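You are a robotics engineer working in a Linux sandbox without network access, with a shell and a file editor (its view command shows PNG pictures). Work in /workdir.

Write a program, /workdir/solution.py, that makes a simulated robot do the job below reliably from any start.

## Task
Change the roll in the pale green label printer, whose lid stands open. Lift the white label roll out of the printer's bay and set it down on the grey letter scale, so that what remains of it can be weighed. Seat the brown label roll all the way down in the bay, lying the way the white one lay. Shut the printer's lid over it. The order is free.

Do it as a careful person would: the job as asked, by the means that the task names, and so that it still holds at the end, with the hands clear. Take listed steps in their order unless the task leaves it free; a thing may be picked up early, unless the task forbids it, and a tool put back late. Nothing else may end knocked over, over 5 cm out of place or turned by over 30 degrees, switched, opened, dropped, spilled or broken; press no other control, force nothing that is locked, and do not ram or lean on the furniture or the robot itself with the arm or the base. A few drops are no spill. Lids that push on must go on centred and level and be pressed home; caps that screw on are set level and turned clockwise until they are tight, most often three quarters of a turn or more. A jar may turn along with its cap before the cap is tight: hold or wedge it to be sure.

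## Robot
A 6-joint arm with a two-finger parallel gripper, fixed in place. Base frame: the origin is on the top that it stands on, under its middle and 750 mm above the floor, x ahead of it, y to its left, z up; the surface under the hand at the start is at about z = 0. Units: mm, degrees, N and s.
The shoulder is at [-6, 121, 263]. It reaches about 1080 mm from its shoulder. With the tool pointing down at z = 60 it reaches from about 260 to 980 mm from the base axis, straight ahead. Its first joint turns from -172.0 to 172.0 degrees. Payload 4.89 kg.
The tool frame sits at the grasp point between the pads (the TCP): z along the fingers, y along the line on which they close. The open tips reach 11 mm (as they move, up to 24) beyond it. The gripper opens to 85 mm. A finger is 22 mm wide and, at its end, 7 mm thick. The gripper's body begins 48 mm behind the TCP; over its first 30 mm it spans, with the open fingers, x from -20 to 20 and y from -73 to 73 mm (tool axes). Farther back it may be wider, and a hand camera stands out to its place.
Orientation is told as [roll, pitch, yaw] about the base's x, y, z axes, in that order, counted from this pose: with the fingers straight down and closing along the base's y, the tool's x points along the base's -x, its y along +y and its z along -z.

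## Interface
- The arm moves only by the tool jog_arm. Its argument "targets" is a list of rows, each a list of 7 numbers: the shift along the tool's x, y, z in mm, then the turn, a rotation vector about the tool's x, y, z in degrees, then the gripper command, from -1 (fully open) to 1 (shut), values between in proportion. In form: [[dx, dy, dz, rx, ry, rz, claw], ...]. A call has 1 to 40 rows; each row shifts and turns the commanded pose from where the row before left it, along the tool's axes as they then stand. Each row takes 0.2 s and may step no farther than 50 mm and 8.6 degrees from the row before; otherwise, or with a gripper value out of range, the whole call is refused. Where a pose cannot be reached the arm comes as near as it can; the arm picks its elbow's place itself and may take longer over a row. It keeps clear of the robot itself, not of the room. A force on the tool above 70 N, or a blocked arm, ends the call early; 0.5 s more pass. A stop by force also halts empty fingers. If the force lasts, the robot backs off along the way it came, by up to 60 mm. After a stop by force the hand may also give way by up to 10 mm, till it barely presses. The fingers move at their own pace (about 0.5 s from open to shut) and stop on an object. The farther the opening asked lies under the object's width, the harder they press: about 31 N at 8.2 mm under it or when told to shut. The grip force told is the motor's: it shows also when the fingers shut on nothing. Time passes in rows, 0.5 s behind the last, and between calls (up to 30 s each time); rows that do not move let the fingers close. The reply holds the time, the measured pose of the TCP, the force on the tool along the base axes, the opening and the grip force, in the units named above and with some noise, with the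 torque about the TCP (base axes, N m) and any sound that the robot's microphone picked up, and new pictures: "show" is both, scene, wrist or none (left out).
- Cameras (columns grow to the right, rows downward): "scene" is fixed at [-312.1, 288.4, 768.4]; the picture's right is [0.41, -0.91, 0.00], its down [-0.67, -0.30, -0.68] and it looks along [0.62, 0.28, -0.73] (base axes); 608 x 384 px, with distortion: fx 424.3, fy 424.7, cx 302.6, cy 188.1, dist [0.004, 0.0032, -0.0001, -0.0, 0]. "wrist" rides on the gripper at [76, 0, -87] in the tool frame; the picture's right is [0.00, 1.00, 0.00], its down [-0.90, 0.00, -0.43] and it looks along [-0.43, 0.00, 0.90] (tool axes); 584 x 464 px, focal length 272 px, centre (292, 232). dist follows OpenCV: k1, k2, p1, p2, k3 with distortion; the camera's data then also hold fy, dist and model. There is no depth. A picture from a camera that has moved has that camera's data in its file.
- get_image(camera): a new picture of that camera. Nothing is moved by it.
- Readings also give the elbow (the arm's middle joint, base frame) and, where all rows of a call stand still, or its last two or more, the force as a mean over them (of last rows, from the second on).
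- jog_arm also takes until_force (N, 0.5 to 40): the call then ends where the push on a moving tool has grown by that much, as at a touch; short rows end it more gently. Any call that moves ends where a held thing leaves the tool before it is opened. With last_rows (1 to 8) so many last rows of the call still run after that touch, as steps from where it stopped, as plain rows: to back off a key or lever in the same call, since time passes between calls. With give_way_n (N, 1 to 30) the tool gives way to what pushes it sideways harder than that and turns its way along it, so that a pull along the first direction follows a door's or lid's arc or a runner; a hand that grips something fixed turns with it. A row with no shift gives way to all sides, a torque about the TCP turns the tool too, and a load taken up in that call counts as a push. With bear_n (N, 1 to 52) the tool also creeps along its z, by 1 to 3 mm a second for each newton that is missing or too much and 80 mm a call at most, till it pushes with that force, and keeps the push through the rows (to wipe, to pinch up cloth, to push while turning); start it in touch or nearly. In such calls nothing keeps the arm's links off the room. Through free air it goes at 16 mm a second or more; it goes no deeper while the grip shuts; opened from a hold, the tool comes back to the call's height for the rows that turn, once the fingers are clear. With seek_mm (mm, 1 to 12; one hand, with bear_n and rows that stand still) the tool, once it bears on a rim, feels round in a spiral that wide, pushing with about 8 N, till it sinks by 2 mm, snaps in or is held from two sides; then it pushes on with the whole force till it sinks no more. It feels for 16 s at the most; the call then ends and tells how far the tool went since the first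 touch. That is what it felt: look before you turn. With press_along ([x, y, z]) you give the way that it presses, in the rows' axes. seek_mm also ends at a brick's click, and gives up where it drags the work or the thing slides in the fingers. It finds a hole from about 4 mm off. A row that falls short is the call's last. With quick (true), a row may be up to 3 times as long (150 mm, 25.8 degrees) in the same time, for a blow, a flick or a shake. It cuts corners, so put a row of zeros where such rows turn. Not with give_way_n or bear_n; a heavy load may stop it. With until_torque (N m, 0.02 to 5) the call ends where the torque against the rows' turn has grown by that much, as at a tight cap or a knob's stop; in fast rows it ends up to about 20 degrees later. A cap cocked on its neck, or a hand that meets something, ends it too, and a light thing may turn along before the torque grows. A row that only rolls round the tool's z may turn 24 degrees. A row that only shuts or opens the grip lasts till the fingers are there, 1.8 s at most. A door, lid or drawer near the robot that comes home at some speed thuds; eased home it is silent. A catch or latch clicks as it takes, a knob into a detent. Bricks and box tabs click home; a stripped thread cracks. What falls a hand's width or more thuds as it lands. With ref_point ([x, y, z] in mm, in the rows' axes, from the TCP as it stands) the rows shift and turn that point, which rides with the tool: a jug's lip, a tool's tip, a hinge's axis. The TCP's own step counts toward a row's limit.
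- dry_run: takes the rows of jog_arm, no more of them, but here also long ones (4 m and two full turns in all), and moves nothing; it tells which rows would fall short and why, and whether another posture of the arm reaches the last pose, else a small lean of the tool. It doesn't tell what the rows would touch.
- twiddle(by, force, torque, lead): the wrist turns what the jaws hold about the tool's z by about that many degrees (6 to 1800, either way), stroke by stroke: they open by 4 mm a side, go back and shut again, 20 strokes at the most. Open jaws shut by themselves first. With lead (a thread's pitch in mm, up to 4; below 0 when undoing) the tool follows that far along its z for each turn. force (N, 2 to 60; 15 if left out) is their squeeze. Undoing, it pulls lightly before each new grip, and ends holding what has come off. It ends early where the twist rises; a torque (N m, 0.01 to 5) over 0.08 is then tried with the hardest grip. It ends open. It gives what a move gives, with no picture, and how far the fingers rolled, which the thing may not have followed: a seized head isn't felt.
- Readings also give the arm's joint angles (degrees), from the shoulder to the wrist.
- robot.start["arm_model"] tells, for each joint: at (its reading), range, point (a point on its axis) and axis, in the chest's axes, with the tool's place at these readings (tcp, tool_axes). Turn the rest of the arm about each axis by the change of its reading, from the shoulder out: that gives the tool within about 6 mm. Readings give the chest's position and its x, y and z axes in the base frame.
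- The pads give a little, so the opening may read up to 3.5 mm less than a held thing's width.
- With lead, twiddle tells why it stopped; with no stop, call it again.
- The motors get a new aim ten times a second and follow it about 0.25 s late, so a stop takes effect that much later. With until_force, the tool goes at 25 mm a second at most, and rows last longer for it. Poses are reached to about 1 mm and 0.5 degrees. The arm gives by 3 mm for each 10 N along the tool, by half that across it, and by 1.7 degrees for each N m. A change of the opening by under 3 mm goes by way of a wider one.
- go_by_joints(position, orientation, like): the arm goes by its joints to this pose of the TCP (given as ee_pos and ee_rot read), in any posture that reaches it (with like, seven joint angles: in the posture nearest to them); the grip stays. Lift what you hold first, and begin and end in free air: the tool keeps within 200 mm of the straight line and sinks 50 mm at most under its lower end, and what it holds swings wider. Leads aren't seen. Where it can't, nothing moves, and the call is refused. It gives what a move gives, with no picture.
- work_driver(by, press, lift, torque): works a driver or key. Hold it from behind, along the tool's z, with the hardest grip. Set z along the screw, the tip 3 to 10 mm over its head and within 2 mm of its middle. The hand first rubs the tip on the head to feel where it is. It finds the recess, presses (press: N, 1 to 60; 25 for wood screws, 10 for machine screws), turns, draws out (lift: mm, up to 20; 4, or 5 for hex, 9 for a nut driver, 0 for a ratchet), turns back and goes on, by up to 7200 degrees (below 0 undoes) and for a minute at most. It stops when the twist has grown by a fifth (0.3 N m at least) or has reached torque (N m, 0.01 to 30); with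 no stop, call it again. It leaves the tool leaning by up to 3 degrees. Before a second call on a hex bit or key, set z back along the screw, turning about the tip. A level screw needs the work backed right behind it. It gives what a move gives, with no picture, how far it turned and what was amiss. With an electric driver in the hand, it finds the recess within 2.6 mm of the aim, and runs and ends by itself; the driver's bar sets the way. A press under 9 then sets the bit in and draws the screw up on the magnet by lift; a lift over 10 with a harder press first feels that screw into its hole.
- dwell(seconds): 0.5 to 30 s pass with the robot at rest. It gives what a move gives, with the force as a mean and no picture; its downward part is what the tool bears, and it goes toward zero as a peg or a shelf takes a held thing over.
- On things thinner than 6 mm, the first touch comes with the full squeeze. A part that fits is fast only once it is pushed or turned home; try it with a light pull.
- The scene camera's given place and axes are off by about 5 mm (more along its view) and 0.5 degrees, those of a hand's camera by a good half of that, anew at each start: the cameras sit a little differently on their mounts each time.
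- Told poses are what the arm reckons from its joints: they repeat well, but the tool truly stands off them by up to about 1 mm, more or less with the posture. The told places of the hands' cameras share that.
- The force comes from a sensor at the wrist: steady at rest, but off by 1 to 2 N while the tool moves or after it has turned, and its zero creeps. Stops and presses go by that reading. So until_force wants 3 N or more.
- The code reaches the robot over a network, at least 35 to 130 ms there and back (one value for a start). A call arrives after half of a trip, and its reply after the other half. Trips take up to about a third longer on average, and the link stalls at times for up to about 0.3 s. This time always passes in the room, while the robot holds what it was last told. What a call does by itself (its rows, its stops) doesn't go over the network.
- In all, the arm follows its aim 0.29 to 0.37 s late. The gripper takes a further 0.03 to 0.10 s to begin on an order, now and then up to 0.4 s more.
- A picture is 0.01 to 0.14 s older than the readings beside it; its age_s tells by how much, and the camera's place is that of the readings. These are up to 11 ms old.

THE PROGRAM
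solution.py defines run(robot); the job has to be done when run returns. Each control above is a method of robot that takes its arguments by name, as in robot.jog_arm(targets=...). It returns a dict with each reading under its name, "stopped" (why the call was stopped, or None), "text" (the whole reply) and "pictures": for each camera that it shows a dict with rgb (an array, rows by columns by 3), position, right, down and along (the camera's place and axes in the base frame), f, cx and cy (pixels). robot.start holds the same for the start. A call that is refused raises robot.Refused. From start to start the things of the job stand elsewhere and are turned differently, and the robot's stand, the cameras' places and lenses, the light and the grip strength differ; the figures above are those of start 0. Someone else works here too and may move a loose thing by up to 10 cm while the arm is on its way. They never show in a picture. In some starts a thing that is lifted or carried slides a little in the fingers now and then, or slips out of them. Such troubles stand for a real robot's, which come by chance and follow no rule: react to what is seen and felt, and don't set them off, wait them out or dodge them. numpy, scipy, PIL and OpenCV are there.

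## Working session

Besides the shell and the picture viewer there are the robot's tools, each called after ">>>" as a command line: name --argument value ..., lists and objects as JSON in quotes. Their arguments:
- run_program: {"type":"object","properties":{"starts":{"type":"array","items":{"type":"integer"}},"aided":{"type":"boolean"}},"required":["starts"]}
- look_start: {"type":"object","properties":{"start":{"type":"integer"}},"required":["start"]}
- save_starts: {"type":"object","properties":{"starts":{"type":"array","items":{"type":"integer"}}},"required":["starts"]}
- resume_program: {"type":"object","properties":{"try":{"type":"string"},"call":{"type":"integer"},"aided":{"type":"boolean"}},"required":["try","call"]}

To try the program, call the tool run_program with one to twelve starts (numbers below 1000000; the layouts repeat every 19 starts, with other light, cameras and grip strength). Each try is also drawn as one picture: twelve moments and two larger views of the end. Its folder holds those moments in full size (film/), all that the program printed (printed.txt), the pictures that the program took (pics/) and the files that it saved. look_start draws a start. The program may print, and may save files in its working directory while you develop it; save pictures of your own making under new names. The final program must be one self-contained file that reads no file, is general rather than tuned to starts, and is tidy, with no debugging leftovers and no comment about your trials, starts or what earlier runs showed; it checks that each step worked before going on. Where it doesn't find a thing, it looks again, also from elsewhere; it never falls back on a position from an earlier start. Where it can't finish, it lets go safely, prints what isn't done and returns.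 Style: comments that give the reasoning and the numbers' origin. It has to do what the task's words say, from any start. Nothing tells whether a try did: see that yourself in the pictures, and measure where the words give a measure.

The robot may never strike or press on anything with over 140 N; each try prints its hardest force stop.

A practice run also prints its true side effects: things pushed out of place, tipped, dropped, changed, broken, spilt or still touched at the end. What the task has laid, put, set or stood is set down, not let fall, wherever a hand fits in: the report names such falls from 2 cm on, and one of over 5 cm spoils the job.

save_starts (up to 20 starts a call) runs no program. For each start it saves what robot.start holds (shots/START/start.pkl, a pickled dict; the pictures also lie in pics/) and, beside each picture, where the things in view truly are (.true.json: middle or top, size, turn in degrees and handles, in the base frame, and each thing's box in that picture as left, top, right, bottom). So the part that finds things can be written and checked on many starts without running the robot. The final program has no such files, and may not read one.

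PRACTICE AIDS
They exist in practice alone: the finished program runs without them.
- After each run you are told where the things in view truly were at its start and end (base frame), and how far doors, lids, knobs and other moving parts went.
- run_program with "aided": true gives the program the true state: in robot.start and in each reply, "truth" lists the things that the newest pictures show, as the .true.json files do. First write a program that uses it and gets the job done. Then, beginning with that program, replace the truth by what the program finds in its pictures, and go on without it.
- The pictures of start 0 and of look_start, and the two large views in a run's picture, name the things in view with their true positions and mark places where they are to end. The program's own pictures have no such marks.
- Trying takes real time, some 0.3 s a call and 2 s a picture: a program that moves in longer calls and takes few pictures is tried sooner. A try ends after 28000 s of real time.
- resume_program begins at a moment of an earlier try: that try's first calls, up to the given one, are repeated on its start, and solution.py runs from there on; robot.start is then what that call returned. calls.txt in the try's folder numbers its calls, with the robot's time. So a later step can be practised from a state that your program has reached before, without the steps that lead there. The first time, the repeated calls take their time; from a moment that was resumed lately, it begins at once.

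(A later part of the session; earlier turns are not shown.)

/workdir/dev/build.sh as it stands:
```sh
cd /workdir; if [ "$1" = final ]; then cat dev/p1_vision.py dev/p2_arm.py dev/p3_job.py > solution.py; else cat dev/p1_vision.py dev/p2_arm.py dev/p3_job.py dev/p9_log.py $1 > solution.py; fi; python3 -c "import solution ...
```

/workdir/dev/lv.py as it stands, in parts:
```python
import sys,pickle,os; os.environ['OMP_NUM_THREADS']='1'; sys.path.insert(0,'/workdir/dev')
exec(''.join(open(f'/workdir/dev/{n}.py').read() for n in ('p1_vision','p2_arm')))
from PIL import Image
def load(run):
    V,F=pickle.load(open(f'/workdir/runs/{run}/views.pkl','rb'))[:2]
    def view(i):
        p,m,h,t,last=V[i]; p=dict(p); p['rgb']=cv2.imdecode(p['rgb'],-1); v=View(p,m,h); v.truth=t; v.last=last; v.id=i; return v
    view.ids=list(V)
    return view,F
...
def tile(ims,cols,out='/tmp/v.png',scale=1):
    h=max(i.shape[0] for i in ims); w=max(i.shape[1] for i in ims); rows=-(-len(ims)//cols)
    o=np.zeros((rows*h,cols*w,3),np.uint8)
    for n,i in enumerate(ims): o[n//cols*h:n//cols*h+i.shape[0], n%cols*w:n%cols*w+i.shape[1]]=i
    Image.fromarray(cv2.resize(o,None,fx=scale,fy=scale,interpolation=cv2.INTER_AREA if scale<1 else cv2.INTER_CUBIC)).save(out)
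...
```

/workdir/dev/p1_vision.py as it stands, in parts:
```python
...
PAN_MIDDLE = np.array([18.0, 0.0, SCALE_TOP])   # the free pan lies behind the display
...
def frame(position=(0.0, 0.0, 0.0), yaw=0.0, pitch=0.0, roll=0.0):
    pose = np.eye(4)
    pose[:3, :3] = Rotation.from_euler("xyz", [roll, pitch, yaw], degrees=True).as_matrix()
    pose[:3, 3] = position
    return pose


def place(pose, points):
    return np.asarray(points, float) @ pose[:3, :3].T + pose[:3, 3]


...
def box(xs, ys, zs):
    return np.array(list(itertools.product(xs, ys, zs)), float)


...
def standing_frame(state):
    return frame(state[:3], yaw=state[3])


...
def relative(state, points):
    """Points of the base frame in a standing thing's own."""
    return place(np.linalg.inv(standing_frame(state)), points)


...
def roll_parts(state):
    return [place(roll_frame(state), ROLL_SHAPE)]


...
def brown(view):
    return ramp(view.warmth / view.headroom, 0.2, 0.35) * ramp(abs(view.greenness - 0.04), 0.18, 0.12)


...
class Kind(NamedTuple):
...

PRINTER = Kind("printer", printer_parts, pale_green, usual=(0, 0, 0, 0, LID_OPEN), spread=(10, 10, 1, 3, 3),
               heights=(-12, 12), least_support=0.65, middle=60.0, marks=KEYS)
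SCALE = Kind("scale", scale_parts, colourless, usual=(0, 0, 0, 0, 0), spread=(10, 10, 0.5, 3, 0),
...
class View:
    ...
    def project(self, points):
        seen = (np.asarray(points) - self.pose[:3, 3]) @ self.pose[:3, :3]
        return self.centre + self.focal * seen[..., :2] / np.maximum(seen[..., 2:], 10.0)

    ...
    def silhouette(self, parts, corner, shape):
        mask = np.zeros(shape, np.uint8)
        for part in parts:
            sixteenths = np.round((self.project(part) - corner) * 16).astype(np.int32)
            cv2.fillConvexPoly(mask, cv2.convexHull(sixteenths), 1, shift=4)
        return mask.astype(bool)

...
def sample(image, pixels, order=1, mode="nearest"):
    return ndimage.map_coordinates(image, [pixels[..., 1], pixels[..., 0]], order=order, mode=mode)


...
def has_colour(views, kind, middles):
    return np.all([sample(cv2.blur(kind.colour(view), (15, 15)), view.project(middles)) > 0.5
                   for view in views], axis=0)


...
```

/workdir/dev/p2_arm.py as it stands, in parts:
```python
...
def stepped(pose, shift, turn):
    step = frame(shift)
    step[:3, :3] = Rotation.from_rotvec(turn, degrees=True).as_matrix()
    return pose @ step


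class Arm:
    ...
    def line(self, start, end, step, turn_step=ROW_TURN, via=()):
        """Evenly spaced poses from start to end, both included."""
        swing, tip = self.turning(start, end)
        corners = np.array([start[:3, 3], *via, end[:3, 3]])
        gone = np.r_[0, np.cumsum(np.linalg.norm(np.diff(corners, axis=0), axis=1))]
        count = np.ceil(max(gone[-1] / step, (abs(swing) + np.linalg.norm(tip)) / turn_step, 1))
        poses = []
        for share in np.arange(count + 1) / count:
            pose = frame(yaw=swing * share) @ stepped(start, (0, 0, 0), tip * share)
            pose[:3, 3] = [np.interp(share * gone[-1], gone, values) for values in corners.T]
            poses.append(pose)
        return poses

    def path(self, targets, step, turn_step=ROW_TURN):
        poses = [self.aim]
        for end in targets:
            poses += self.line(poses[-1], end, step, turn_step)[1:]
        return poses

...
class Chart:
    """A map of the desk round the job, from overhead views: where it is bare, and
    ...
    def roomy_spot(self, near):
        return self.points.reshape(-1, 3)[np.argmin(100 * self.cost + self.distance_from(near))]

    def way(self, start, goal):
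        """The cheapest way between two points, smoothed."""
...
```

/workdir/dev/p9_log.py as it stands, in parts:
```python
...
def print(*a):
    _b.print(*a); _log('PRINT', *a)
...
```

View /workdir/runs/018_start0/film.png

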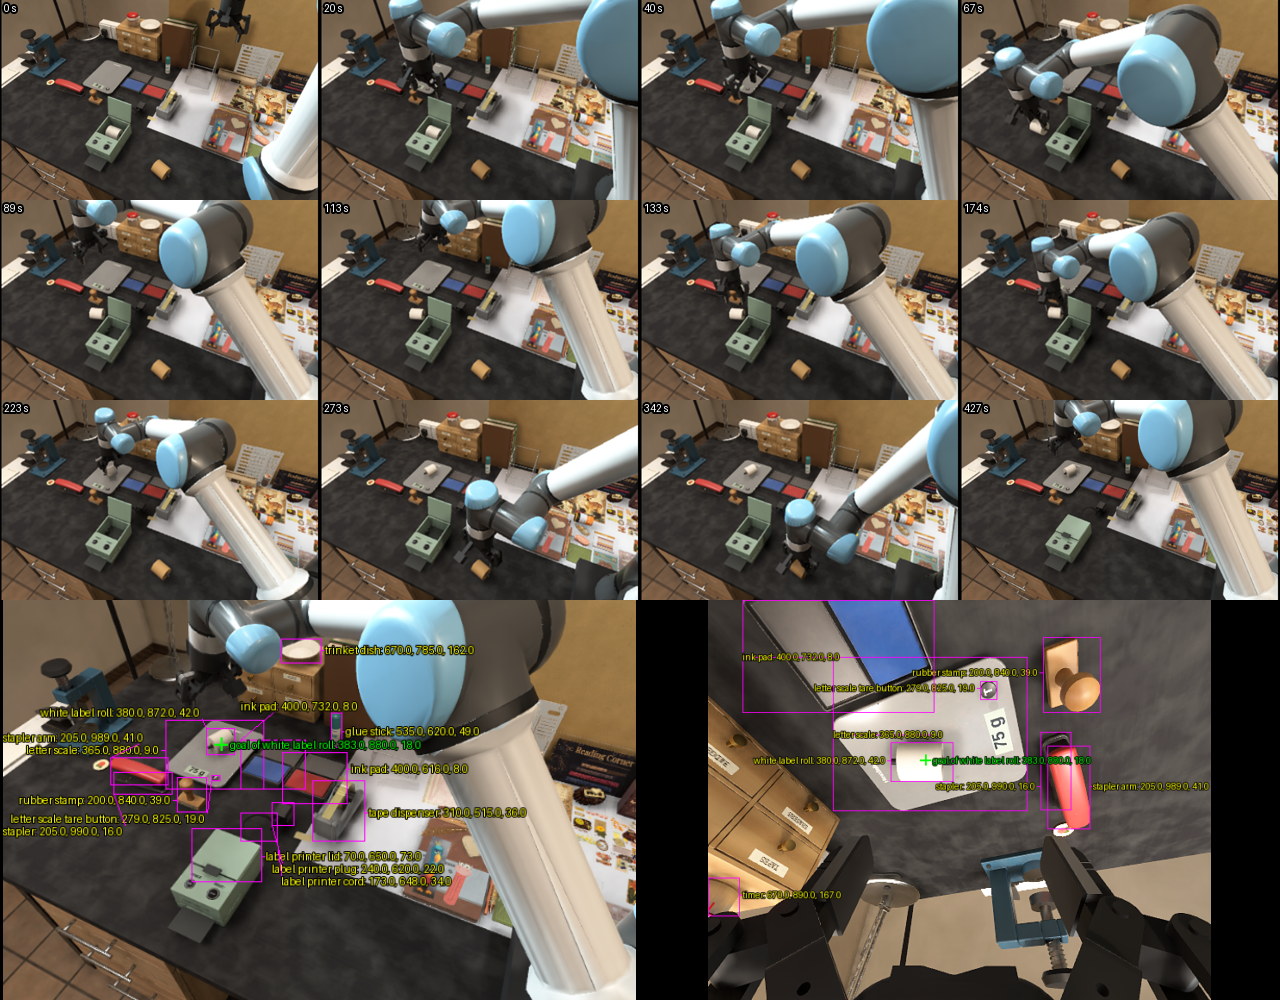

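```bash
cd /workdir && wc runs/018_start0/log.txt && grep -E "FIT|MOUNT|GRIP|HELD|PRINT|dry" runs/018_start0/log.txt | cut -c1-220
```

```text
  281  4925 29794 runs/018_start0/log.txt
  FIT recognise<inspect<find [2] printer ok [68.3, 645.9, 1.5, -0.2, 105.7] sup [1.0, 1.0] 1.0 [[115.0, 650.0, 73.0], 105.0]
  FIT recognise<take_bearings<attempt [3] printer ok [67.8, 645.2, 1.2, -0.2, 105.5] sup [1.0, 1.0] 1.0 [[115.0, 650.0, 73.0], 105.0]
  FIT recognise<take_bearings<attempt [4] printer ok [65.9, 653.7, 1.0, -0.3, 105.5] sup [0.57, 0.99] 0.99 [[115.0, 650.0, 73.0], 105.0]
  FIT recognise<take_bearings<attempt [5] printer ok [63.9, 648.8, 2.5, -0.2, 105.3] sup [1.0, 1.0] 1.0 [[115.0, 650.0, 73.0], 105.0]
  FIT recognise<take_bearings<attempt [6] printer ok [64.1, 648.6, 3.0, -0.2, 106.7] sup [0.99, 0.99] 0.99 [[115.0, 650.0, 73.0], 105.0]
  MOUNT [ 6.8070e+01  6.4987e+02  4.0000e-02 -1.0000e-01  1.0515e+02] 0.92 [ 1.52  2.31  4.11 -0.15 -0.06 -0.04] [[115.0, 650.0, 73.0], 105.0]
  FIT recognise<inspect<find [10] scale ok [364.4, 879.7, -1.2, -0.0, 0.0] sup [1.0, 1.0] 1.0 [[383.0, 880.0, 18.0], -90.0]
  FIT recognise<inspect<find [11] scale ok [364.2, 879.3, -1.0, -0.1, 0.0] sup [1.0, 1.0] 1.0 [[383.0, 880.0, 18.0], -90.0]
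  FIT inspect<find<survey [12, 13] white roll ok [67.5, 650.3, 34.7, 180.0, -0.3] sup [0.97, 0.97, 0.97, 0.97, 0.51] 0.98 [[69.0, 650.0, 34.0], -90.0, [10.0, 58.0]]
  GRIP Grip(across=False, flip=180, lean=0) rel [-0.5  0.4 34.6] 0.1 -0.3
  FIT confirm<pick<fetch [15] white roll ok [68.3, 649.8, 34.2, 179.4, 0.3] sup [1.0] 1.0 [[69.0, 650.0, 34.0], -90.0, [10.0, 58.0]]
  FIT confirm<pick<fetch [12, 13, 15] white roll ok [67.6, 650.2, 35.2, 180.0, -0.5] sup [0.89] 0.89 [[69.0, 650.0, 34.0], -90.0, [10.0, 58.0]]
40 dry would fall short: row 4, 5 (row 4: joint 3 at its end (1 is at the shoulder); short by 67.
PRINT the white roll slipped out of the fingers
  FIT recognise<inspect<find [16] scale ok [364.2, 879.7, -1.1, -0.1, 0.0] sup [0.99, 0.99] 0.99 [[383.0, 880.0, 18.0], -90.0]
  FIT inspect<find<survey [17, 18] white roll ok [127.2, 777.9, 23.3, 17.5, 5.3] sup [0.08, 0.88, 0.88, 0.88, 0.88] 0.88 [[129.0, 776.0, 24.0], -72.0, [-2.0, 50.0]]
  GRIP Grip(across=False, flip=0, lean=-10) rel [ 58.9 128.2  23.2] 17.6 5.3
  FIT confirm<pick<fetch [20] white roll ok [128.2, 776.0, 25.2, 17.4, -0.2] sup [1.0] 1.0 [[129.0, 776.0, 24.0], -72.0, [-2.0, 50.0]]
  FIT confirm<pick<fetch [17, 18, 20] white roll ok [128.1, 776.0, 25.4, 17.5, -0.2] sup [0.94] 0.94 [[129.0, 776.0, 24.0], -72.0, [-2.0, 50.0]]
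PRINT the white roll slipped out of the fingers
  FIT recognise<inspect<find [21] scale ok [364.3, 879.5, -1.1, -0.1, 0.0] sup [1.0, 1.0] 1.0 [[383.0, 880.0, 18.0], -90.0]
  FIT inspect<find<survey [22, 23] white roll ok [126.4, 774.7, 24.8, 17.4, -1.7] sup [0.97, 0.93, 0.94, 0.94, 0.95] 0.97 [[127.0, 775.0, 24.0], -72.0, [0.0, 47.0]]
  GRIP Grip(across=False, flip=0, lean=-10) rel [ 58.1 124.9  24.8] 17.5 -1.7
  FIT confirm<pick<fetch [25] white roll ok [126.7, 774.9, 24.8, 17.9, -0.1] sup [1.0] 1.0 [[127.0, 775.0, 24.0], -72.0, [0.0, 47.0]]
  FIT confirm<pick<fetch [22, 23, 25] white roll ok [126.5, 775.0, 25.1, 17.9, 0.5] sup [0.97] 0.97 [[127.0, 775.0, 24.0], -72.0, [0.0, 47.0]]
84 dry would fall short: row 3, 4 (row 3: joint 3 at its end (1 is at the shoulder); short by 103
PRINT the white roll slipped out of the fingers
  FIT recognise<inspect<find [26] scale ok [364.1, 879.5, -1.1, -0.2, 0.0] sup [1.0, 1.0] 1.0 [[383.0, 880.0, 18.0], -90.0]
  FIT inspect<find<survey [27, 28] white roll ok [128.5, 784.0, 24.2, 17.2, 0.3] sup [0.47, 0.92, 0.96, 0.97, 0.96] 0.97 [[129.0, 784.0, 24.0], -73.0, [0.0, 48.0]]
  GRIP Grip(across=False, flip=0, lean=-10) rel [ 60.2 134.2  24.1] 17.3 0.3
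  FIT confirm<pick<fetch [30] white roll ok [128.6, 783.6, 25.2, 17.0, -0.1] sup [1.0] 1.0 [[129.0, 784.0, 24.0], -73.0, [0.0, 48.0]]
  FIT confirm<pick<fetch [27, 28, 30] white roll ok [128.6, 783.8, 25.0, 17.2, 0.6] sup [0.98] 0.98 [[129.0, 784.0, 24.0], -73.0, [0.0, 48.0]]
107 dry would fall short: row 3, 4 (row 3: joint 3 at its end (1 is at the shoulder); short by 109
PRINT the white roll slipped out of the fingers
  FIT recognise<inspect<find [31] scale ok [364.4, 879.6, -1.1, -0.1, 0.0] sup [1.0, 1.0] 1.0 [[383.0, 880.0, 18.0], -90.0]
  FIT inspect<find<survey [32, 33] white roll ok [125.5, 799.3, 24.9, 17.1, -0.6] sup [0.17, 0.96, 0.96, 0.96, 0.65] 0.96 [[126.0, 799.0, 24.0], -73.0, [-1.0, 49.0]]
  GRIP Grip(across=False, flip=0, lean=0) rel [ 57.2 149.5  24.9] 17.2 -0.6
  FIT confirm<pick<fetch [35] white roll ok [125.1, 798.9, 25.5, 17.1, -0.2] sup [1.0] 1.0 [[126.0, 799.0, 24.0], -73.0, [-1.0, 49.0]]
  FIT confirm<pick<fetch [32, 33, 35] white roll ok [125.3, 799.1, 24.9, 17.3, -0.0] sup [0.97] 0.97 [[126.0, 799.0, 24.0], -73.0, [-1.0, 49.0]]
130 dry would fall short: row 3, 4 (row 3: joint 3 at its end (1 is at the shoulder); short by 90.
  FIT recognise<inspect<find [36] scale ok [364.3, 879.5, -1.0, -0.1, 0.0] sup [1.0, 1.0] 1.0 [[383.0, 880.0, 18.0], -90.0]
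  FIT inspect<find<white_roll_on_pan [37, 38] white roll ok [378.5, 871.9, 42.2, 71.5, 2.0] sup [0.88, 0.83, 0.91, 0.73, 0.86] 0.91 [[380.0, 872.0, 42.0], -20.0, [9.0, 75.0]]
  FIT recognise<inspect<find [39] printer ok [67.8, 649.9, -0.9, -0.1, 105.4] sup [1.0, 1.0] 1.0 [[115.0, 650.0, 73.0], 105.0]
  FIT inspect<find<survey [40, 41] brown roll NONE [207.3, 839.8, 9.7, 0.0, -2.2] sup [0.43, 0.44, 0.32, 0.36, 0.26] 0.44 [[12.0, 422.0, 24.0], -108.0, [0.0, 47.0]]
  FIT inspect<find<survey [43, 44] brown roll ok [11.3, 422.4, 24.6, 162.3, -0.6] sup [0.96, 0.96, 0.95, 0.45, 0.98] 0.98 [[12.0, 422.0, 24.0], -108.0, [0.0, 47.0]]
  GRIP Grip(across=False, flip=180, lean=0) rel [ -55.9 -227.7   25.5] -17.6 -0.6
  FIT confirm<pick<fetch [46] brown roll ok [11.5, 421.9, 24.7, 162.3, -0.1] sup [1.0] 1.0 [[12.0, 422.0, 24.0], -108.0, [0.0, 47.0]]
  FIT confirm<pick<fetch [43, 44, 46] brown roll ok [11.2, 422.1, 25.3, 162.5, -0.0] sup [0.97] 0.97 [[12.0, 422.0, 24.0], -108.0, [0.0, 47.0]]
PRINT the brown roll slipped out of the fingers
  FIT recognise<inspect<find [47] printer ok [67.6, 650.0, -0.7, -0.1, 105.5] sup [1.0, 1.0] 1.0 [[115.0, 650.0, 73.0], 105.0]
  FIT inspect<find<survey [48, 49] brown roll ok [12.0, 426.8, 25.3, 164.8, 0.0] sup [0.24, 1.0, 1.0, 0.38, 0.36] 1.0 [[13.0, 427.0, 24.0], -105.0, [0.0, 48.0]]
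  GRIP Grip(across=False, flip=180, lean=0) rel [ -55.  -223.3   26. ] -15.1 0.0
  FIT confirm<pick<fetch [51] brown roll NONE [12.2, 426.4, 25.2, 164.8, 0.2] sup [0.99] 0.99 [[13.0, 427.0, 24.0], -105.0, [0.0, 48.0]]
PRINT the brown roll does not show where it was
  FIT recognise<inspect<find [52] printer ok [67.7, 650.0, -0.8, -0.1, 105.4] sup [0.99, 0.99] 0.99 [[115.0, 650.0, 73.0], 105.0]
  FIT inspect<find<survey [53, 54] brown roll ok [12.0, 426.8, 25.2, 164.9, -0.4] sup [0.96, 0.99, 0.96, 0.99, 0.44] 0.99 [[13.0, 427.0, 24.0], -105.0, [0.0, 48.0]]
  GRIP Grip(across=False, flip=180, lean=0) rel [ -55.3 -223.4   26. ] -15.0 -0.4
  FIT confirm<pick<fetch [56] brown roll ok [12.3, 426.7, 25.2, 165.1, -0.6] sup [1.0] 1.0 [[13.0, 427.0, 24.0], -105.0, [0.0, 48.0]]
  FIT confirm<pick<fetch [53, 54, 56] brown roll ok [12.1, 426.6, 25.5, 164.9, -0.3] sup [0.98] 0.98 [[13.0, 427.0, 24.0], -105.0, [0.0, 48.0]]
  FIT confirm<look_at_held_roll<_h [57] printer ok [68.2, 650.0, -0.3, -0.1, 105.4] sup [0.99] 0.99 [[115.0, 650.0, 73.0], 105.0]
  HELD [-0.4  0.  31. ] [ 67.6 650.5  90.5] [[68.0, 650.0, 90.0], -90.0, [66.0, 114.0]]
  FIT recognise<inspect<find [58] printer ok [67.7, 650.0, -0.8, -0.1, 105.5] sup [0.99, 0.99] 0.99 [[115.0, 650.0, 73.0], 105.0]
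  FIT inspect<find<seat_brown_roll [59, 60] brown roll ok [68.4, 649.9, 34.4, 0.0, 0.2] sup [0.98, 0.98, 0.97, 0.97, 0.53] 0.98 [[69.0, 650.0, 34.0], -90.0, [10.0, 58.0]]
  FIT recognise<inspect<find [61] printer ok [67.5, 649.8, -0.7, -0.2, 105.4] sup [1.0, 1.0] 1.0 [[115.0, 650.0, 73.0], 105.0]
  FIT recognise<inspect<find [62] printer ok [67.7, 649.6, -0.5, -0.2, 1.0] sup [0.68, 0.68] 0.68 [[115.0, 650.0, 73.0], -0.0]
  FIT recognise<inspect<find [63] scale ok [364.6, 879.4, -0.8, -0.2, 0.0] sup [1.0, 1.0] 1.0 [[383.0, 880.0, 18.0], -90.0]
  FIT inspect<find<white_roll_on_pan [64, 65] white roll ok [378.7, 871.4, 43.0, 70.1, 0.1] sup [0.83, 0.87, 0.83, 0.84, 0.83] 0.87 [[380.0, 872.0, 42.0], -20.0, [9.0, 75.0]]
PRINT done: white roll on the scale
PRINT done: brown roll seated
PRINT done: lid shut
```

```bash
cd /workdir && grep -nE "take_hold|pick<fetch|carry|slipped" runs/018_start0/log.txt | grep -v FIT | cut -c1-200 | sed -n 1,70p
```

```text
40:36 move<pick<fetch t 54.2 [-1, 0, 114] [0.3, 0.0, 0.0] F [0.2, -0.3, 0.6] w 59.1 0.0  
41:37 feel<pick<fetch t 58.3 [0, 0, 65] [0.4, 0.0, 0.0] F [-0.6, 0.1, 0.0] w 59.1 0.0  
42:38 rest<set_opening<take_hold t 59.7 [0, 0, 66] [0.0, -0.2, 0.0] F [0.6, 0.1, 1.1] w 52.0 30.8  
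43:39 move<pick<fetch t 61.0 [0, 0, 79] [-0.1, -0.2, 0.0] F [0.3, 0.3, -1.2] w 52.0 30.5  
45:42 move<carry<carry_to t 66.7 [-52, 115, 114] [0.2, 0.0, 0.0] F [-0.5, -0.3, -0.4] w 52.0 30.8  
46:43 move<carry<carry_to t 71.5 [87, 109, 143] [0.1, -3.4, 23.5] F [-0.5, -1.4, 0.5] w 40.0 0.1 thud stopped in row 20: the held thing left the tool; t
47:PRINT the white roll slipped out of the fingers
68:60 move<pick<fetch t 97.6 [73, 130, 104] [0.0, 9.8, 17.4] F [-0.2, -0.8, 1.4] w 59.1 0.1  
69:61 feel<pick<fetch t 101.6 [65, 127, 54] [0.0, 9.8, 17.4] F [0.2, -0.9, -0.2] w 59.1 0.0  
70:62 rest<set_opening<take_hold t 103.1 [65, 127, 55] [0.1, 9.8, 17.4] F [-0.2, -1.0, 0.4] w 52.0 30.9  
71:63 move<pick<fetch t 104.3 [65, 128, 69] [0.0, 9.8, 17.4] F [-0.7, -0.3, -0.3] w 40.0 0.1  
72:PRINT the white roll slipped out of the fingers
93:80 move<pick<fetch t 132.8 [72, 130, 104] [-0.1, 10.2, 17.7] F [-0.1, -0.6, 0.3] w 59.1 0.1  
94:81 feel<pick<fetch t 136.8 [63, 127, 54] [-0.1, 10.2, 17.7] F [0.0, 0.1, -0.9] w 59.1 0.1  
95:82 rest<set_opening<take_hold t 138.3 [63, 127, 55] [0.0, 9.7, 17.7] F [0.1, -0.4, -0.2] w 52.0 30.9  
96:83 move<pick<fetch t 139.5 [63, 127, 69] [0.0, 9.7, 17.7] F [0.1, 0.1, -1.7] w 52.0 30.9  
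98:86 move<carry<carry_to t 142.1 [68, 123, 144] [0.3, 9.5, 18.9] F [0.5, 0.5, -0.8] w 40.0 0.0  stopped in row 9: the held thing left the tool; th
99:PRINT the white roll slipped out of the fingers
120:103 move<pick<fetch t 169.8 [73, 138, 103] [0.0, 10.0, 16.9] F [0.4, 0.7, -0.7] w 59.1 0.1  
121:104 feel<pick<fetch t 173.8 [66, 136, 55] [0.1, 10.0, 16.9] F [-0.3, -0.5, 0.7] w 59.1 0.0  
122:105 rest<set_opening<take_hold t 175.2 [66, 136, 56] [0.1, 10.0, 17.4] F [-0.4, -1.0, 1.0] w 52.0 31.1  
123:106 move<pick<fetch t 176.5 [65, 136, 69] [0.1, 10.0, 17.4] F [-0.5, 0.0, 0.1] w 52.0 30.9  
125:109 move<carry<carry_to t 179.4 [90, 112, 110] [0.0, 7.8, 23.0] F [-0.1, -0.2, 0.3] w 40.0 0.1  stopped in row 11: the held thing left the tool; t
126:PRINT the white roll slipped out of the fingers
147:126 move<pick<fetch t 207.2 [57, 149, 105] [0.1, 0.1, 17.3] F [-0.3, -0.3, 0.0] w 59.1 0.1  
148:127 feel<pick<fetch t 211.2 [57, 149, 55] [0.1, 0.1, 17.3] F [-0.3, 0.1, 0.8] w 59.1 0.0  
149:128 rest<set_opening<take_hold t 212.7 [57, 149, 56] [0.2, 0.1, 17.3] F [0.3, -0.8, 1.5] w 52.0 30.5  
150:129 move<pick<fetch t 213.9 [57, 149, 69] [0.1, 0.1, 17.3] F [-0.1, -0.3, -1.4] w 52.0 30.5  
152:132 move<carry<carry_to t 223.0 [289, 199, 86] [0.1, -9.0, 64.5] F [-2.2, -1.3, 1.1] w 52.0 31.0  
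153:133 move<carry<carry_to t 224.5 [312, 225, 85] [-0.1, -10.0, 69.9] F [-2.3, -1.3, 0.7] w 52.0 31.4  
189:163 move<pick<fetch t 276.5 [-56, -228, 106] [-0.1, 0.1, -17.7] F [2.4, 2.8, -3.1] w 59.1 0.0  
190:164 feel<pick<fetch t 280.5 [-56, -228, 57] [-0.1, 0.1, -17.7] F [0.7, 0.3, -0.8] w 59.1 0.1  
191:165 rest<set_opening<take_hold t 282.0 [-56, -228, 57] [-0.1, 0.1, -17.7] F [0.5, 0.4, -0.2] w 52.0 30.9  
192:166 move<pick<fetch t 283.2 [-56, -228, 71] [-0.1, 0.1, -17.7] F [0.7, -0.2, -1.3] w 52.0 31.1  
193:167 move<carry<carry_to t 285.5 [-55, -190, 87] [-0.1, 0.0, -11.6] F [-0.5, -0.5, 0.5] w 40.0 0.1  stopped in row 8: the held thing left the tool; th
194:PRINT the brown roll slipped out of the fingers
233:198 move<pick<fetch t 338.4 [-55, -224, 106] [-0.2, 0.2, -15.0] F [0.4, -0.3, 0.2] w 59.1 0.2  
234:199 feel<pick<fetch t 342.5 [-55, -223, 56] [-0.2, 0.2, -15.0] F [0.1, 0.6, 0.2] w 59.1 0.1  
235:200 rest<set_opening<take_hold t 343.9 [-55, -223, 57] [-0.1, 0.2, -15.0] F [0.2, 0.9, 1.3] w 52.0 30.6  
236:201 move<pick<fetch t 345.2 [-55, -223, 71] [-0.1, 0.2, -15.0] F [0.6, 0.7, -1.5] w 52.0 30.9  
237:202 move<carry<carry_to t 348.9 [-52, -114, 87] [0.1, 0.2, -0.4] F [-0.3, -0.5, -1.1] w 52.0 30.4  
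238:203 move<carry<seat_brown_roll t 354.2 [-1, 0, 122] [0.1, 0.2, 0.1] F [-0.6, 0.1, -0.5] w 52.0 30.8  
```

```bash
cd /workdir && python3 dev/lv.py 3 0.7 018_start0:51,56,62,20,37,57
```

```text
(no output)
```

View /tmp/v.png

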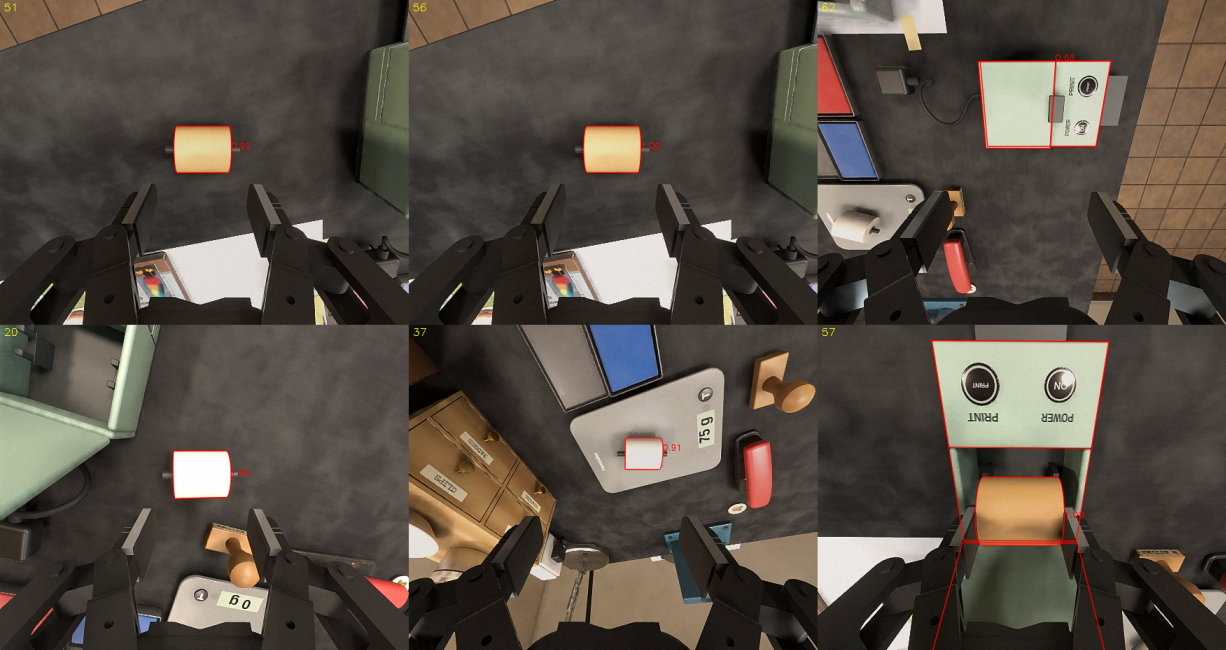

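```bash
cd /workdir && cat > dev/ch.py <<'EOF'
import sys; sys.path.insert(0,'/workdir/dev')
from lv import *
def chart_of(run,n):
    view,F=load(run); C=pickle.load(open(f'/workdir/runs/{run}/views.pkl','rb'))[2]
    ids,pr,sc,roll=C[n]
    return Chart([view(i) for i in ids],pr,sc,roll),[view(i) for i in ids],pr,sc,roll
def render(run,n):
    ch,vs,pr,sc,roll=chart_of(run,n)
    v=vs[-1]; px=v.project(ch.points)
    im=np.dstack([sample(v.rgb[...,c],px,mode='constant') for c in range(3)]).astype(np.uint8)
    a=im.copy(); a[ch.to_tall==0]=(a[ch.to_tall==0]*0.4+np.array([150,0,150])).astype(np.uint8)
    b=cv2.applyColorMap((np.log(ch.cost)/np.log(25)*255).clip(0,255).astype(np.uint8),cv2.COLORMAP_VIRIDIS)[...,::-1].copy()
    r=relative(pr,roll[:3])
    if abs(r[1])<52: s,g=place(standing_frame(pr),(-52,115,0)),place(standing_frame(sc),PAN_MIDDLE)
    elif r[1]>0: s,g=roll,place(standing_frame(sc),PAN_MIDDLE)
    else: s,g=roll,place(standing_frame(pr),(-52,-115,0))
    w=((ch.way(s,g)[:,:2]-ch.origin)/ch.CELL).astype(np.int32)
    for i in (a,b):
        cv2.polylines(i,[w],False,(255,255,0),1); cv2.circle(i,tuple(int(x) for x in (ch.roomy_spot(roll)[:2]-ch.origin)/ch.CELL),3,(255,0,0))
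    return [a[::-1],b[::-1]]
if __name__=='__main__':
    ims=[]
    for a in sys.argv[3:]:
        run,ns=a.split(':')
        for n in ns.split(','): ims+=render(run,int(n))
    tile(ims,int(sys.argv[1]),scale=float(sys.argv[2]))
EOF
python3 dev/ch.py 4 1.4 018_start0:0,1,4,5
```

```text
(no output)
```

View /tmp/v.png

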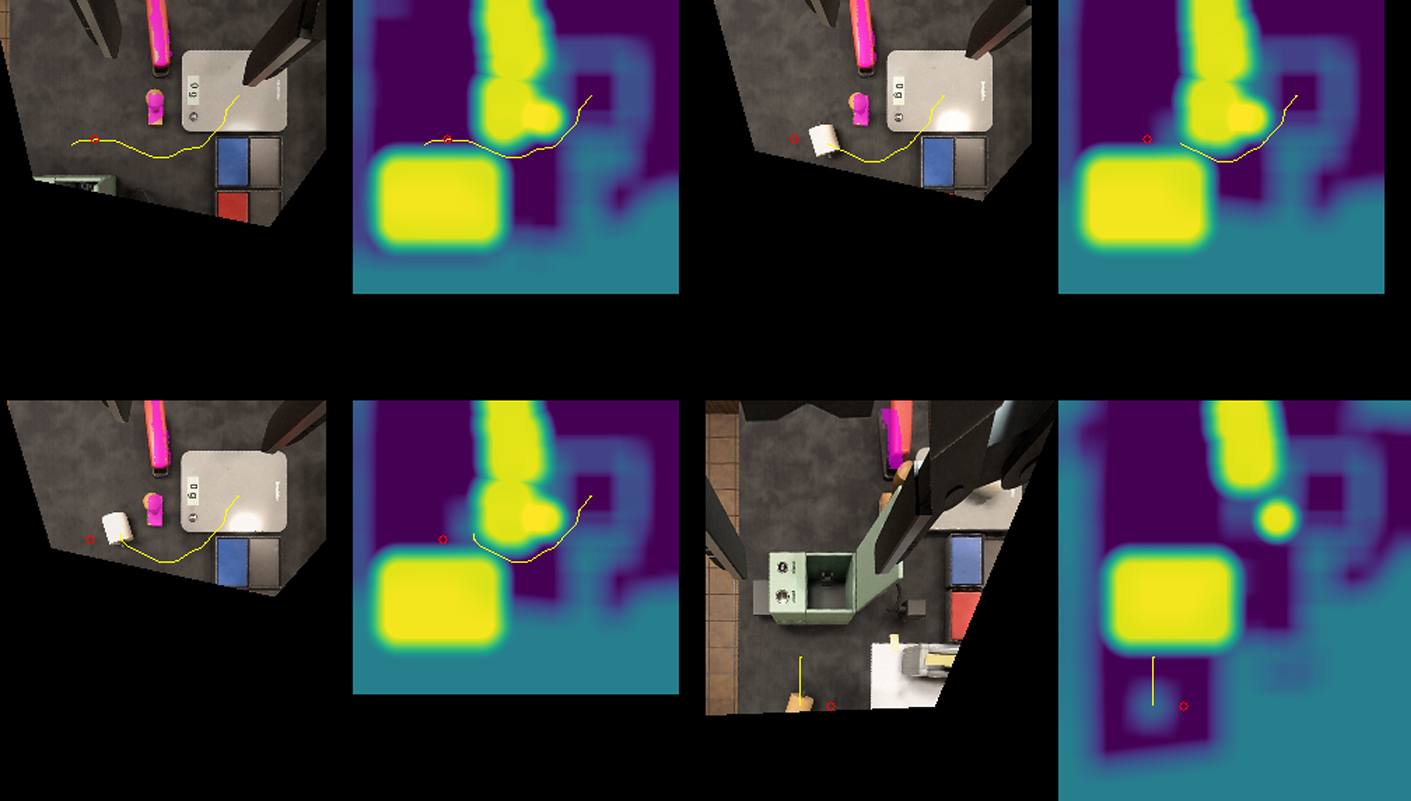

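```bash
cd /workdir && cat > /tmp/t2.py <<'EOF'
import sys; sys.path.insert(0,'/workdir/dev')
from lv import *
view,F=load('018_start0')
for i in (51,56,46,43,59):
    v=view(i); f=max([f for f in F if i in f[1] and f[2]=='brown roll'],key=lambda f:f[5][0])
    p=v.project(f[4][None,:3]); c,r=np.round(p[0]).astype(int)
    m=v.silhouette(roll_parts(f[4]),(0,0),v.free.shape)
    print(i,v.rgb[r,c],'warm',v.warmth[r,c].round(2),'green',v.greenness[r,c].round(2),'head',v.headroom[r,c].round(2),'col',brown(v)[r,c].round(2),'mean',brown(v)[m].mean().round(2), v.desk_light)
    print(np.round(v.warmth[r-30:r+31:6,c]/v.headroom[r-30:r+31:6,c],2), np.round(v.greenness[r-30:r+31:6,c],2))
EOF
python3 /tmp/t2.py; cat dev/x1.py
```

```text
51 [228. 216. 163.] warm 0.2 green 0.1 head 0.84 col 0.27 mean 0.76 66.208
[0.62 0.47 0.33 0.27 0.24 0.24 0.28 0.36 0.39 0.43 0.51] [0.03 0.07 0.1  0.11 0.1  0.1  0.1  0.08 0.08 0.07 0.06]
56 [232. 218. 167.] warm 0.21 green 0.1 head 0.78 col 0.45 mean 0.87 68.10185
[0.61 0.47 0.35 0.31 0.28 0.27 0.33 0.37 0.38 0.43 0.51] [0.04 0.07 0.1  0.1  0.1  0.1  0.1  0.08 0.08 0.07 0.06]
46 [250. 234. 175.] warm 0.26 green 0.1 head 0.6 col 1.0 mean 0.99 73.42072
[0.6  0.47 0.47 0.46 0.42 0.43 0.46 0.47 0.47 0.46 0.5 ] [0.03 0.07 0.1  0.1  0.1  0.1  0.09 0.08 0.08 0.06 0.06]
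43 [237. 186. 121.] warm 0.49 green 0.05 head 1.0 col 1.0 mean 1.0 58.78197
[0.55 0.57 0.56 0.54 0.51 0.49 0.47 0.47 0.47 0.51 0.49] [0.06 0.07 0.07 0.06 0.05 0.05 0.05 0.05 0.05 0.05 0.05]
59 [230. 186. 129.] warm 0.39 green 0.06 head 1.0 col 1.0 mean 0.99 65.24282
[0.3  0.45 0.46 0.43 0.4  0.39 0.38 0.39 0.4  0.4  0.37] [0.01 0.06 0.07 0.08 0.08 0.06 0.07 0.07 0.07 0.07 0.06]

def run(robot):
    arm = Arm.__new__(Arm); arm.robot = robot; arm.reply = robot.start; arm.hub = np.array([60., 0]); arm.aim = arm.pose
    arm.claw = -1; arm.held = None
    def T(show=None):
        if show: arm.rest(show=show)
        t = [x for x in arm.reply.get('truth', []) if x['name'] == 'white label roll']
        return t[0] if t else None
    t = T('wrist'); _b.print(t)
    p = np.array(t['centre']); b = arm.polar(p)[1]
    h = b + wrap(t['yaw'] + 90 - b, 180)
    g = backed_off(hand_pose(p, h, 15), 29.5)
    arm.move(at_height(g, 150)); arm.set_opening(68); arm.move(at_height(g, 100)); arm.feel(g, step=3)
    arm.set_opening(0); arm.move(shifted(g, (0, 0, 12)), shifted(g, (0, -110, 12)), step=8); _b.print(T("wrist")); arm.move(shifted(g, (0, 0, 12)), step=8)
    arm.feel(shifted(g, (0, 0, -8)), step=1.2); _b.print(arm.opening); arm.set_opening(68); arm.move(shifted(g, (0, 0, 12)), step=6)
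    arm.move(at_height(g, 200)); robot.dwell(seconds=10); _b.print(T('wrist'))
```

```bash
cd /workdir && python3 - <<'EOF'
import re
def sub(f,a,b):
    s=open(f).read(); assert s.count(a)==1,(f,a,s.count(a)); open(f,'w').write(s.replace(a,b))
sub('dev/p1_vision.py','''    return np.all([sample(cv2.blur(kind.colour(view), (15, 15)), view.project(middles)) > 0.5
                   for view in views], axis=0)
''','''    """Judged by nine spots on each would-be roll, as a glint washes some of them out."""
    spots = middles[:, None] + box((-15, 0, 15), (-15, 0, 15), (0,))
    return np.all([sample(kind.colour(view), view.project(spots)).mean(axis=1) > 0.5 for view in views], axis=0)
''')
sub('dev/p1_vision.py','''PRINTER = Kind("printer",''','''# The shut lid hides a third of the deck's outline.
PRINTER = Kind("printer",''')
sub('dev/p1_vision.py','least_support=0.65','least_support=0.55')
sub('dev/p2_arm.py','''        """Evenly spaced poses from start to end, both included."""''','''        """Evenly spaced poses from start to end, both included. The swing comes as early as it can."""''')
sub('dev/p2_arm.py','''        poses = []
        for share in np.arange(count + 1) / count:
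            pose = frame(yaw=swing * share) @ stepped(start, (0, 0, 0), tip * share)
''','''        most, poses = count * turn_step - np.linalg.norm(tip), []
        for share in np.arange(count + 1) / count:
            pose = frame(yaw=np.clip(swing, -most * share, most * share)) @ stepped(start, (0, 0, 0), tip * share)
''')
EOF
cat > dev/ed.py <<'EOF'
def sub(f,a,b):
    f='/workdir/dev/'+{1:'p1_vision',2:'p2_arm',3:'p3_job',9:'p9_log'}.get(f,f)+'.py'
    s=open(f).read(); assert s.count(a)==1,(f,a,s.count(a)); open(f,'w').write(s.replace(a,b))
EOF
cat > dev/lg.sh <<'EOF'
# brief log
grep -E "NONE|MOUNT|GRIP|HELD|PRINT|FAKE|stopped|thud" /workdir/runs/$1*/log.txt | cut -c1-${2:-190}
EOF
bash dev/build.sh
```

```text
(no output)
```

>>> run_program --starts '[7,3,5]' --aided true

```text
start 7: the program ran to its end; ended at 294 s after 159 calls; force stops 0; side effects: none; picture: runs/019_start7/film.png
truly, at the start (base frame, mm): white label roll middle [69.0, 750.0, 34.0], turned -90.0 degrees; letter scale pan top [383.0, 980.0, 18.0], turned -90.0 degrees; kraft label roll middle [59.0, 439.0, 24.0], turned -30.0 degrees; label printer lid middle [127.0, 750.0, 117.0], turned to 105.0 degrees (shut 0.0, open 105.0); tape dispenser middle [310.0, 615.0, 36.0], turned -4.0 degrees; metal feather bookmark middle [346.0, 376.0, 16.0], turned -90.0 degrees; bird bookmark middle [252.0, 384.0, 15.0], turned -90.0 degrees; label printer plug middle [240.0, 720.0, 22.0], turned -90.0 degrees; highlighter cap middle [393.0, 394.0, 6.0], turned -90.0 degrees; empty wrapper middle [462.0, 522.0, 1.0], its own corners [[436.0, 567.0, 0.0], [459.0, 470.0, 1.0], [488.0, 477.0, 1.0], [465.0, 574.0, 1.0]], 100% lying open; highlighter cap middle [409.0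, 393.0, 6.0], turned -90.0 degrees; acrylic organiser middle [555.0, 546.0, 75.0], turned -90.0 degrees; wrapped notebook middle [274.0, 349.0, 8.0], turned -90.0 degrees; ink pad middle [400.0, 716.0, 8.0], turned -90.0 degrees; heart corner bookmark middle [331.0, 315.0, 16.0], turned -90.0 degrees; zebra bookmark middle [233.0, 328.0, 15.0], turned -90.0 degrees
truly, at the end (base frame, mm): white label roll middle [380.0, 971.0, 42.0], turned -18.0 degrees; letter scale pan top [383.0, 980.0, 18.0], turned -90.0 degrees; label printer lid middle [70.0, 750.0, 73.0], turned to -0.0 degrees (shut 0.0, open 105.0); label printer plug middle [240.0, 720.0, 22.0], turned -90.0 degrees; letter scale tare button middle [279.0, 925.0, 19.0], slid to -0.0 (shut 0.0, open 2.0); label printer cord middle [173.0, 748.0, 34.0]; ink pad middle [400.0, 832.0, 8.0], turned -90.0 degrees; rubber stamp middle [200.0, 940.0, 39.0], turned -90.0 degrees; ink pad middle [400.0, 716.0, 8.0], turned -90.0 degrees; letter scale middle [365.0, 980.0, 9.0], turned -90.0 degrees; tape dispenser middle [310.0, 615.0, 36.0], turned -4.0 degrees; glue stick middle [535.0, 720.0, 49.0], turned -90.0 degrees; stapler arm middle [205.0, 1089.0, 41.0], turned to -0.0 degrees (shut 0.0, open 9.0); stapler middle [205.0, 1090.0, 16.0], turned -84.0 degrees; label printer middle [16.0, 750.0, 35.0], turned -90.0 degrees; printer power key middle [-12.0, 775.0, 70.0], slid to -0.0 (shut 0.0, open 2.0)
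truly, parts that move: label printer lid turns from 0 (shut) to 105 (open) degrees: 105 at the start, -0 to 105 on the way, -0 at the end; printer power key slides from 0 (shut) to 2 (open) mm: -0 at the start, -0 to -0 on the way, -0 at the end; print key slides from 0 (shut) to 2 (open) mm: -0 at the start, -0 to -0 on the way, -0 at the end; letter scale tare button slides from 0 (shut) to 2 (open) mm: -0 at the start, -0 to -0 on the way, -0 at the end; stapler arm turns from 0 (shut) to 9 (open) degrees: -0 at the start, -0 to -0 on the way, -0 at the end; tapes drawer slides from 0 (shut) to 110 (open) mm: 0 at the start, 0 to 0 on the way, 0 at the end; clips drawer slides from 0 (shut) to 110 (open) mm: 0 at the start, 0 to 0 on the way, 0 at the end
the white roll slipped out of the fingers
the white roll slipped out of the fingers
done: white roll on the scale
done: brown roll seated
done: lid shut

start 3: the program ran to its end; ended at 287 s after 147 calls; force stops 0; side effects: none; picture: runs/019_start3/film.png
truly, at the start (base frame, mm): white label roll middle [69.0, 600.0, 34.0], turned -90.0 degrees; letter scale pan top [383.0, 830.0, 18.0], turned -90.0 degrees; kraft label roll middle [-6.0, 498.0, 24.0], turned 25.0 degrees; roll bay top [69.0, 600.0, 8.0], turned -90.0 degrees; label printer lid middle [127.0, 600.0, 117.0], turned to 105.0 degrees (shut 0.0, open 105.0); print key middle [-12.0, 575.0, 70.0], slid to -0.0 (shut 0.0, open 2.0); printer power key middle [-12.0, 625.0, 70.0], slid to -0.0 (shut 0.0, open 2.0); label printer middle [16.0, 600.0, 35.0], turned -90.0 degrees; label printer cord middle [173.0, 598.0, 34.0]; label printer plug middle [240.0, 570.0, 22.0], turned -90.0 degrees
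truly, at the end (base frame, mm): white label roll middle [387.0, 835.0, 42.0], turned -21.0 degrees; letter scale pan top [383.0, 830.0, 18.0], turned -90.0 degrees; label printer lid middle [70.0, 600.0, 73.0], turned to -0.0 degrees (shut 0.0, open 105.0); letter scale tare button middle [279.0, 775.0, 19.0], slid to -0.0 (shut 0.0, open 2.0); letter scale middle [365.0, 830.0, 9.0], turned -90.0 degrees; rubber stamp middle [200.0, 790.0, 39.0], turned -90.0 degrees; stapler arm middle [205.0, 939.0, 41.0], turned to -0.0 degrees (shut 0.0, open 9.0); ink pad middle [400.0, 682.0, 8.0], turned -90.0 degrees; stapler middle [205.0, 940.0, 16.0], turned -84.0 degrees; label printer plug middle [240.0, 570.0, 22.0], turned -90.0 degrees; label printer cord middle [173.0, 598.0, 34.0]; ink pad middle [400.0, 566.0, 8.0], turned -90.0 degrees; dial middle [670.0, 840.0, 198.0], turned to 0.0 degrees (shut 0.0, open 355.0); timer middle [670.0, 840.0, 167.0], turned -90.0 degrees; tapes drawer middle [658.0, 846.0, 100.0], slid to 0.0 (shut 0.0, open 110.0); trinket dish middle [670.0, 735.0, 162.0], turned -90.0 degrees
truly, parts that move: label printer lid turns from 0 (shut) to 105 (open) degrees: 105 at the start, -0 to 105 on the way, -0 at the end; print key slides from 0 (shut) to 2 (open) mm: -0 at the start, -0 to -0 on the way, -0 at the end; printer power key slides from 0 (shut) to 2 (open) mm: -0 at the start, -0 to -0 on the way, -0 at the end; letter scale tare button slides from 0 (shut) to 2 (open) mm: -0 at the start, -0 to -0 on the way, -0 at the end; stapler arm turns from 0 (shut) to 9 (open) degrees: -0 at the start, -0 to -0 on the way, -0 at the end; dial turns from 0 (shut) to 355 (open) degrees: 0 at the start, 0 to 0 on the way, 0 at the end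; tapes drawer slides from 0 (shut) to 110 (open) mm: 0 at the start, 0 to 0 on the way, 0 at the end; erasers drawer slides from 0 (shut) to 110 (open) mm: 0 at the start, 0 to 0 on the way, 0 at the end
the white roll slipped out of the fingers
the brown roll slipped out of the fingers
done: white roll on the scale
done: brown roll seated
done: lid shut

start 5: the program ran to its end; ended at 250 s after 131 calls; force stops 0; side effects: none; picture: runs/019_start5/film.png
truly, at the start (base frame, mm): white label roll middle [543.0, 447.0, 34.0], turned -135.0 degrees; letter scale pan top [928.0, 387.0, 18.0], turned -135.0 degrees; kraft label roll middle [224.0, 214.0, 24.0], turned -13.0 degrees; roll bay top [543.0, 447.0, 8.0], turned -135.0 degrees; label printer lid middle [585.0, 405.0, 117.0], turned to 105.0 degrees (shut 0.0, open 105.0); tape dispenser middle [619.0, 180.0, 36.0], turned -49.0 degrees; metal feather bookmark middle [476.0, -14.0, 16.0], turned -135.0 degrees; empty wrapper middle [660.0, 7.0, 1.0], its own corners [[674.0, 58.0, 0.0], [622.0, -28.0, 1.0], [647.0, -43.0, 1.0], [699.0, 42.0, 1.0]], 100% lying open; acrylic organiser middle [744.0, -41.0, 75.0], turned -135.0 degrees; highlighter cap middle [521.0, -34.0, 6.0], turned -135.0 degrees; highlighter cap middle [532.0, -46.0, 6.0], turned -135.0 degrees; bird bookmark middle [415.0, 58.0, 15.0], turned -135.0 degrees; label printer plug middle [643.0, 304.0, 22.0], turned -135.0 degrees; book middle [897.0, 26.0, 118.0], turned -45.0 degrees; wrapped notebook middle [406.0, 18.0, 8.0], turned -135.0 degrees; heart corner bookmark middle [421.0, -47.0, 16.0], turned -135.0 degrees
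truly, at the end (base frame, mm): white label roll middle [931.0, 389.0, 42.0], turned -67.0 degrees; letter scale pan top [928.0, 387.0, 18.0], turned -135.0 degrees; label printer lid middle [545.0, 446.0, 73.0], turned to -0.0 degrees (shut 0.0, open 105.0); letter scale tare button middle [816.0, 422.0, 19.0], slid to -0.0 (shut 0.0, open 2.0); rubber stamp middle [771.0, 488.0, 39.0], turned -135.0 degrees; letter scale middle [916.0, 400.0, 9.0], turned -135.0 degrees; ink pad middle [836.0, 270.0, 8.0], turned -135.0 degrees; stapler arm middle [879.0, 590.0, 41.0], turned to -0.0 degrees (shut 0.0, open 9.0); label printer plug middle [643.0, 304.0, 22.0], turned -135.0 degrees; label printer cord middle [616.0, 372.0, 34.0]; stapler middle [880.0, 591.0, 16.0], turned -129.0 degrees; ink pad middle [754.0, 188.0, 8.0], turned -135.0 degrees; glue stick middle [852.0, 96.0, 49.0], turned -135.0 degrees; tape dispenser middle [619.0, 180.0, 36.0], turned -49.0 degrees; trinket dish middle [1064.0, 117.0, 162.0], turned -135.0 degrees; dial middle [1138.0, 191.0, 198.0], turned to 0.0 degrees (shut 0.0, open 355.0)
truly, parts that move: label printer lid turns from 0 (shut) to 105 (open) degrees: 105 at the start, -0 to 105 on the way, -0 at the end; printer power key slides from 0 (shut) to 2 (open) mm: -0 at the start, -0 to -0 on the way, -0 at the end; print key slides from 0 (shut) to 2 (open) mm: -0 at the start, -0 to -0 on the way, -0 at the end; letter scale tare button slides from 0 (shut) to 2 (open) mm: -0 at the start, -0 to -0 on the way, -0 at the end; stapler arm turns from 0 (shut) to 9 (open) degrees: -0 at the start, -0 to -0 on the way, -0 at the end; clips drawer slides from 0 (shut) to 110 (open) mm: 0 at the start, 0 to 0 on the way, 0 at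 the end; tapes drawer slides from 0 (shut) to 110 (open) mm: 0 at the start, 0 to 0 on the way, 0 at the end; erasers drawer slides from 0 (shut) to 110 (open) mm: 0 at the start, 0 to 0 on the way, 0 at the end
the brown roll slipped out of the fingers
done: white roll on the scale
done: brown roll seated
done: lid shut
```

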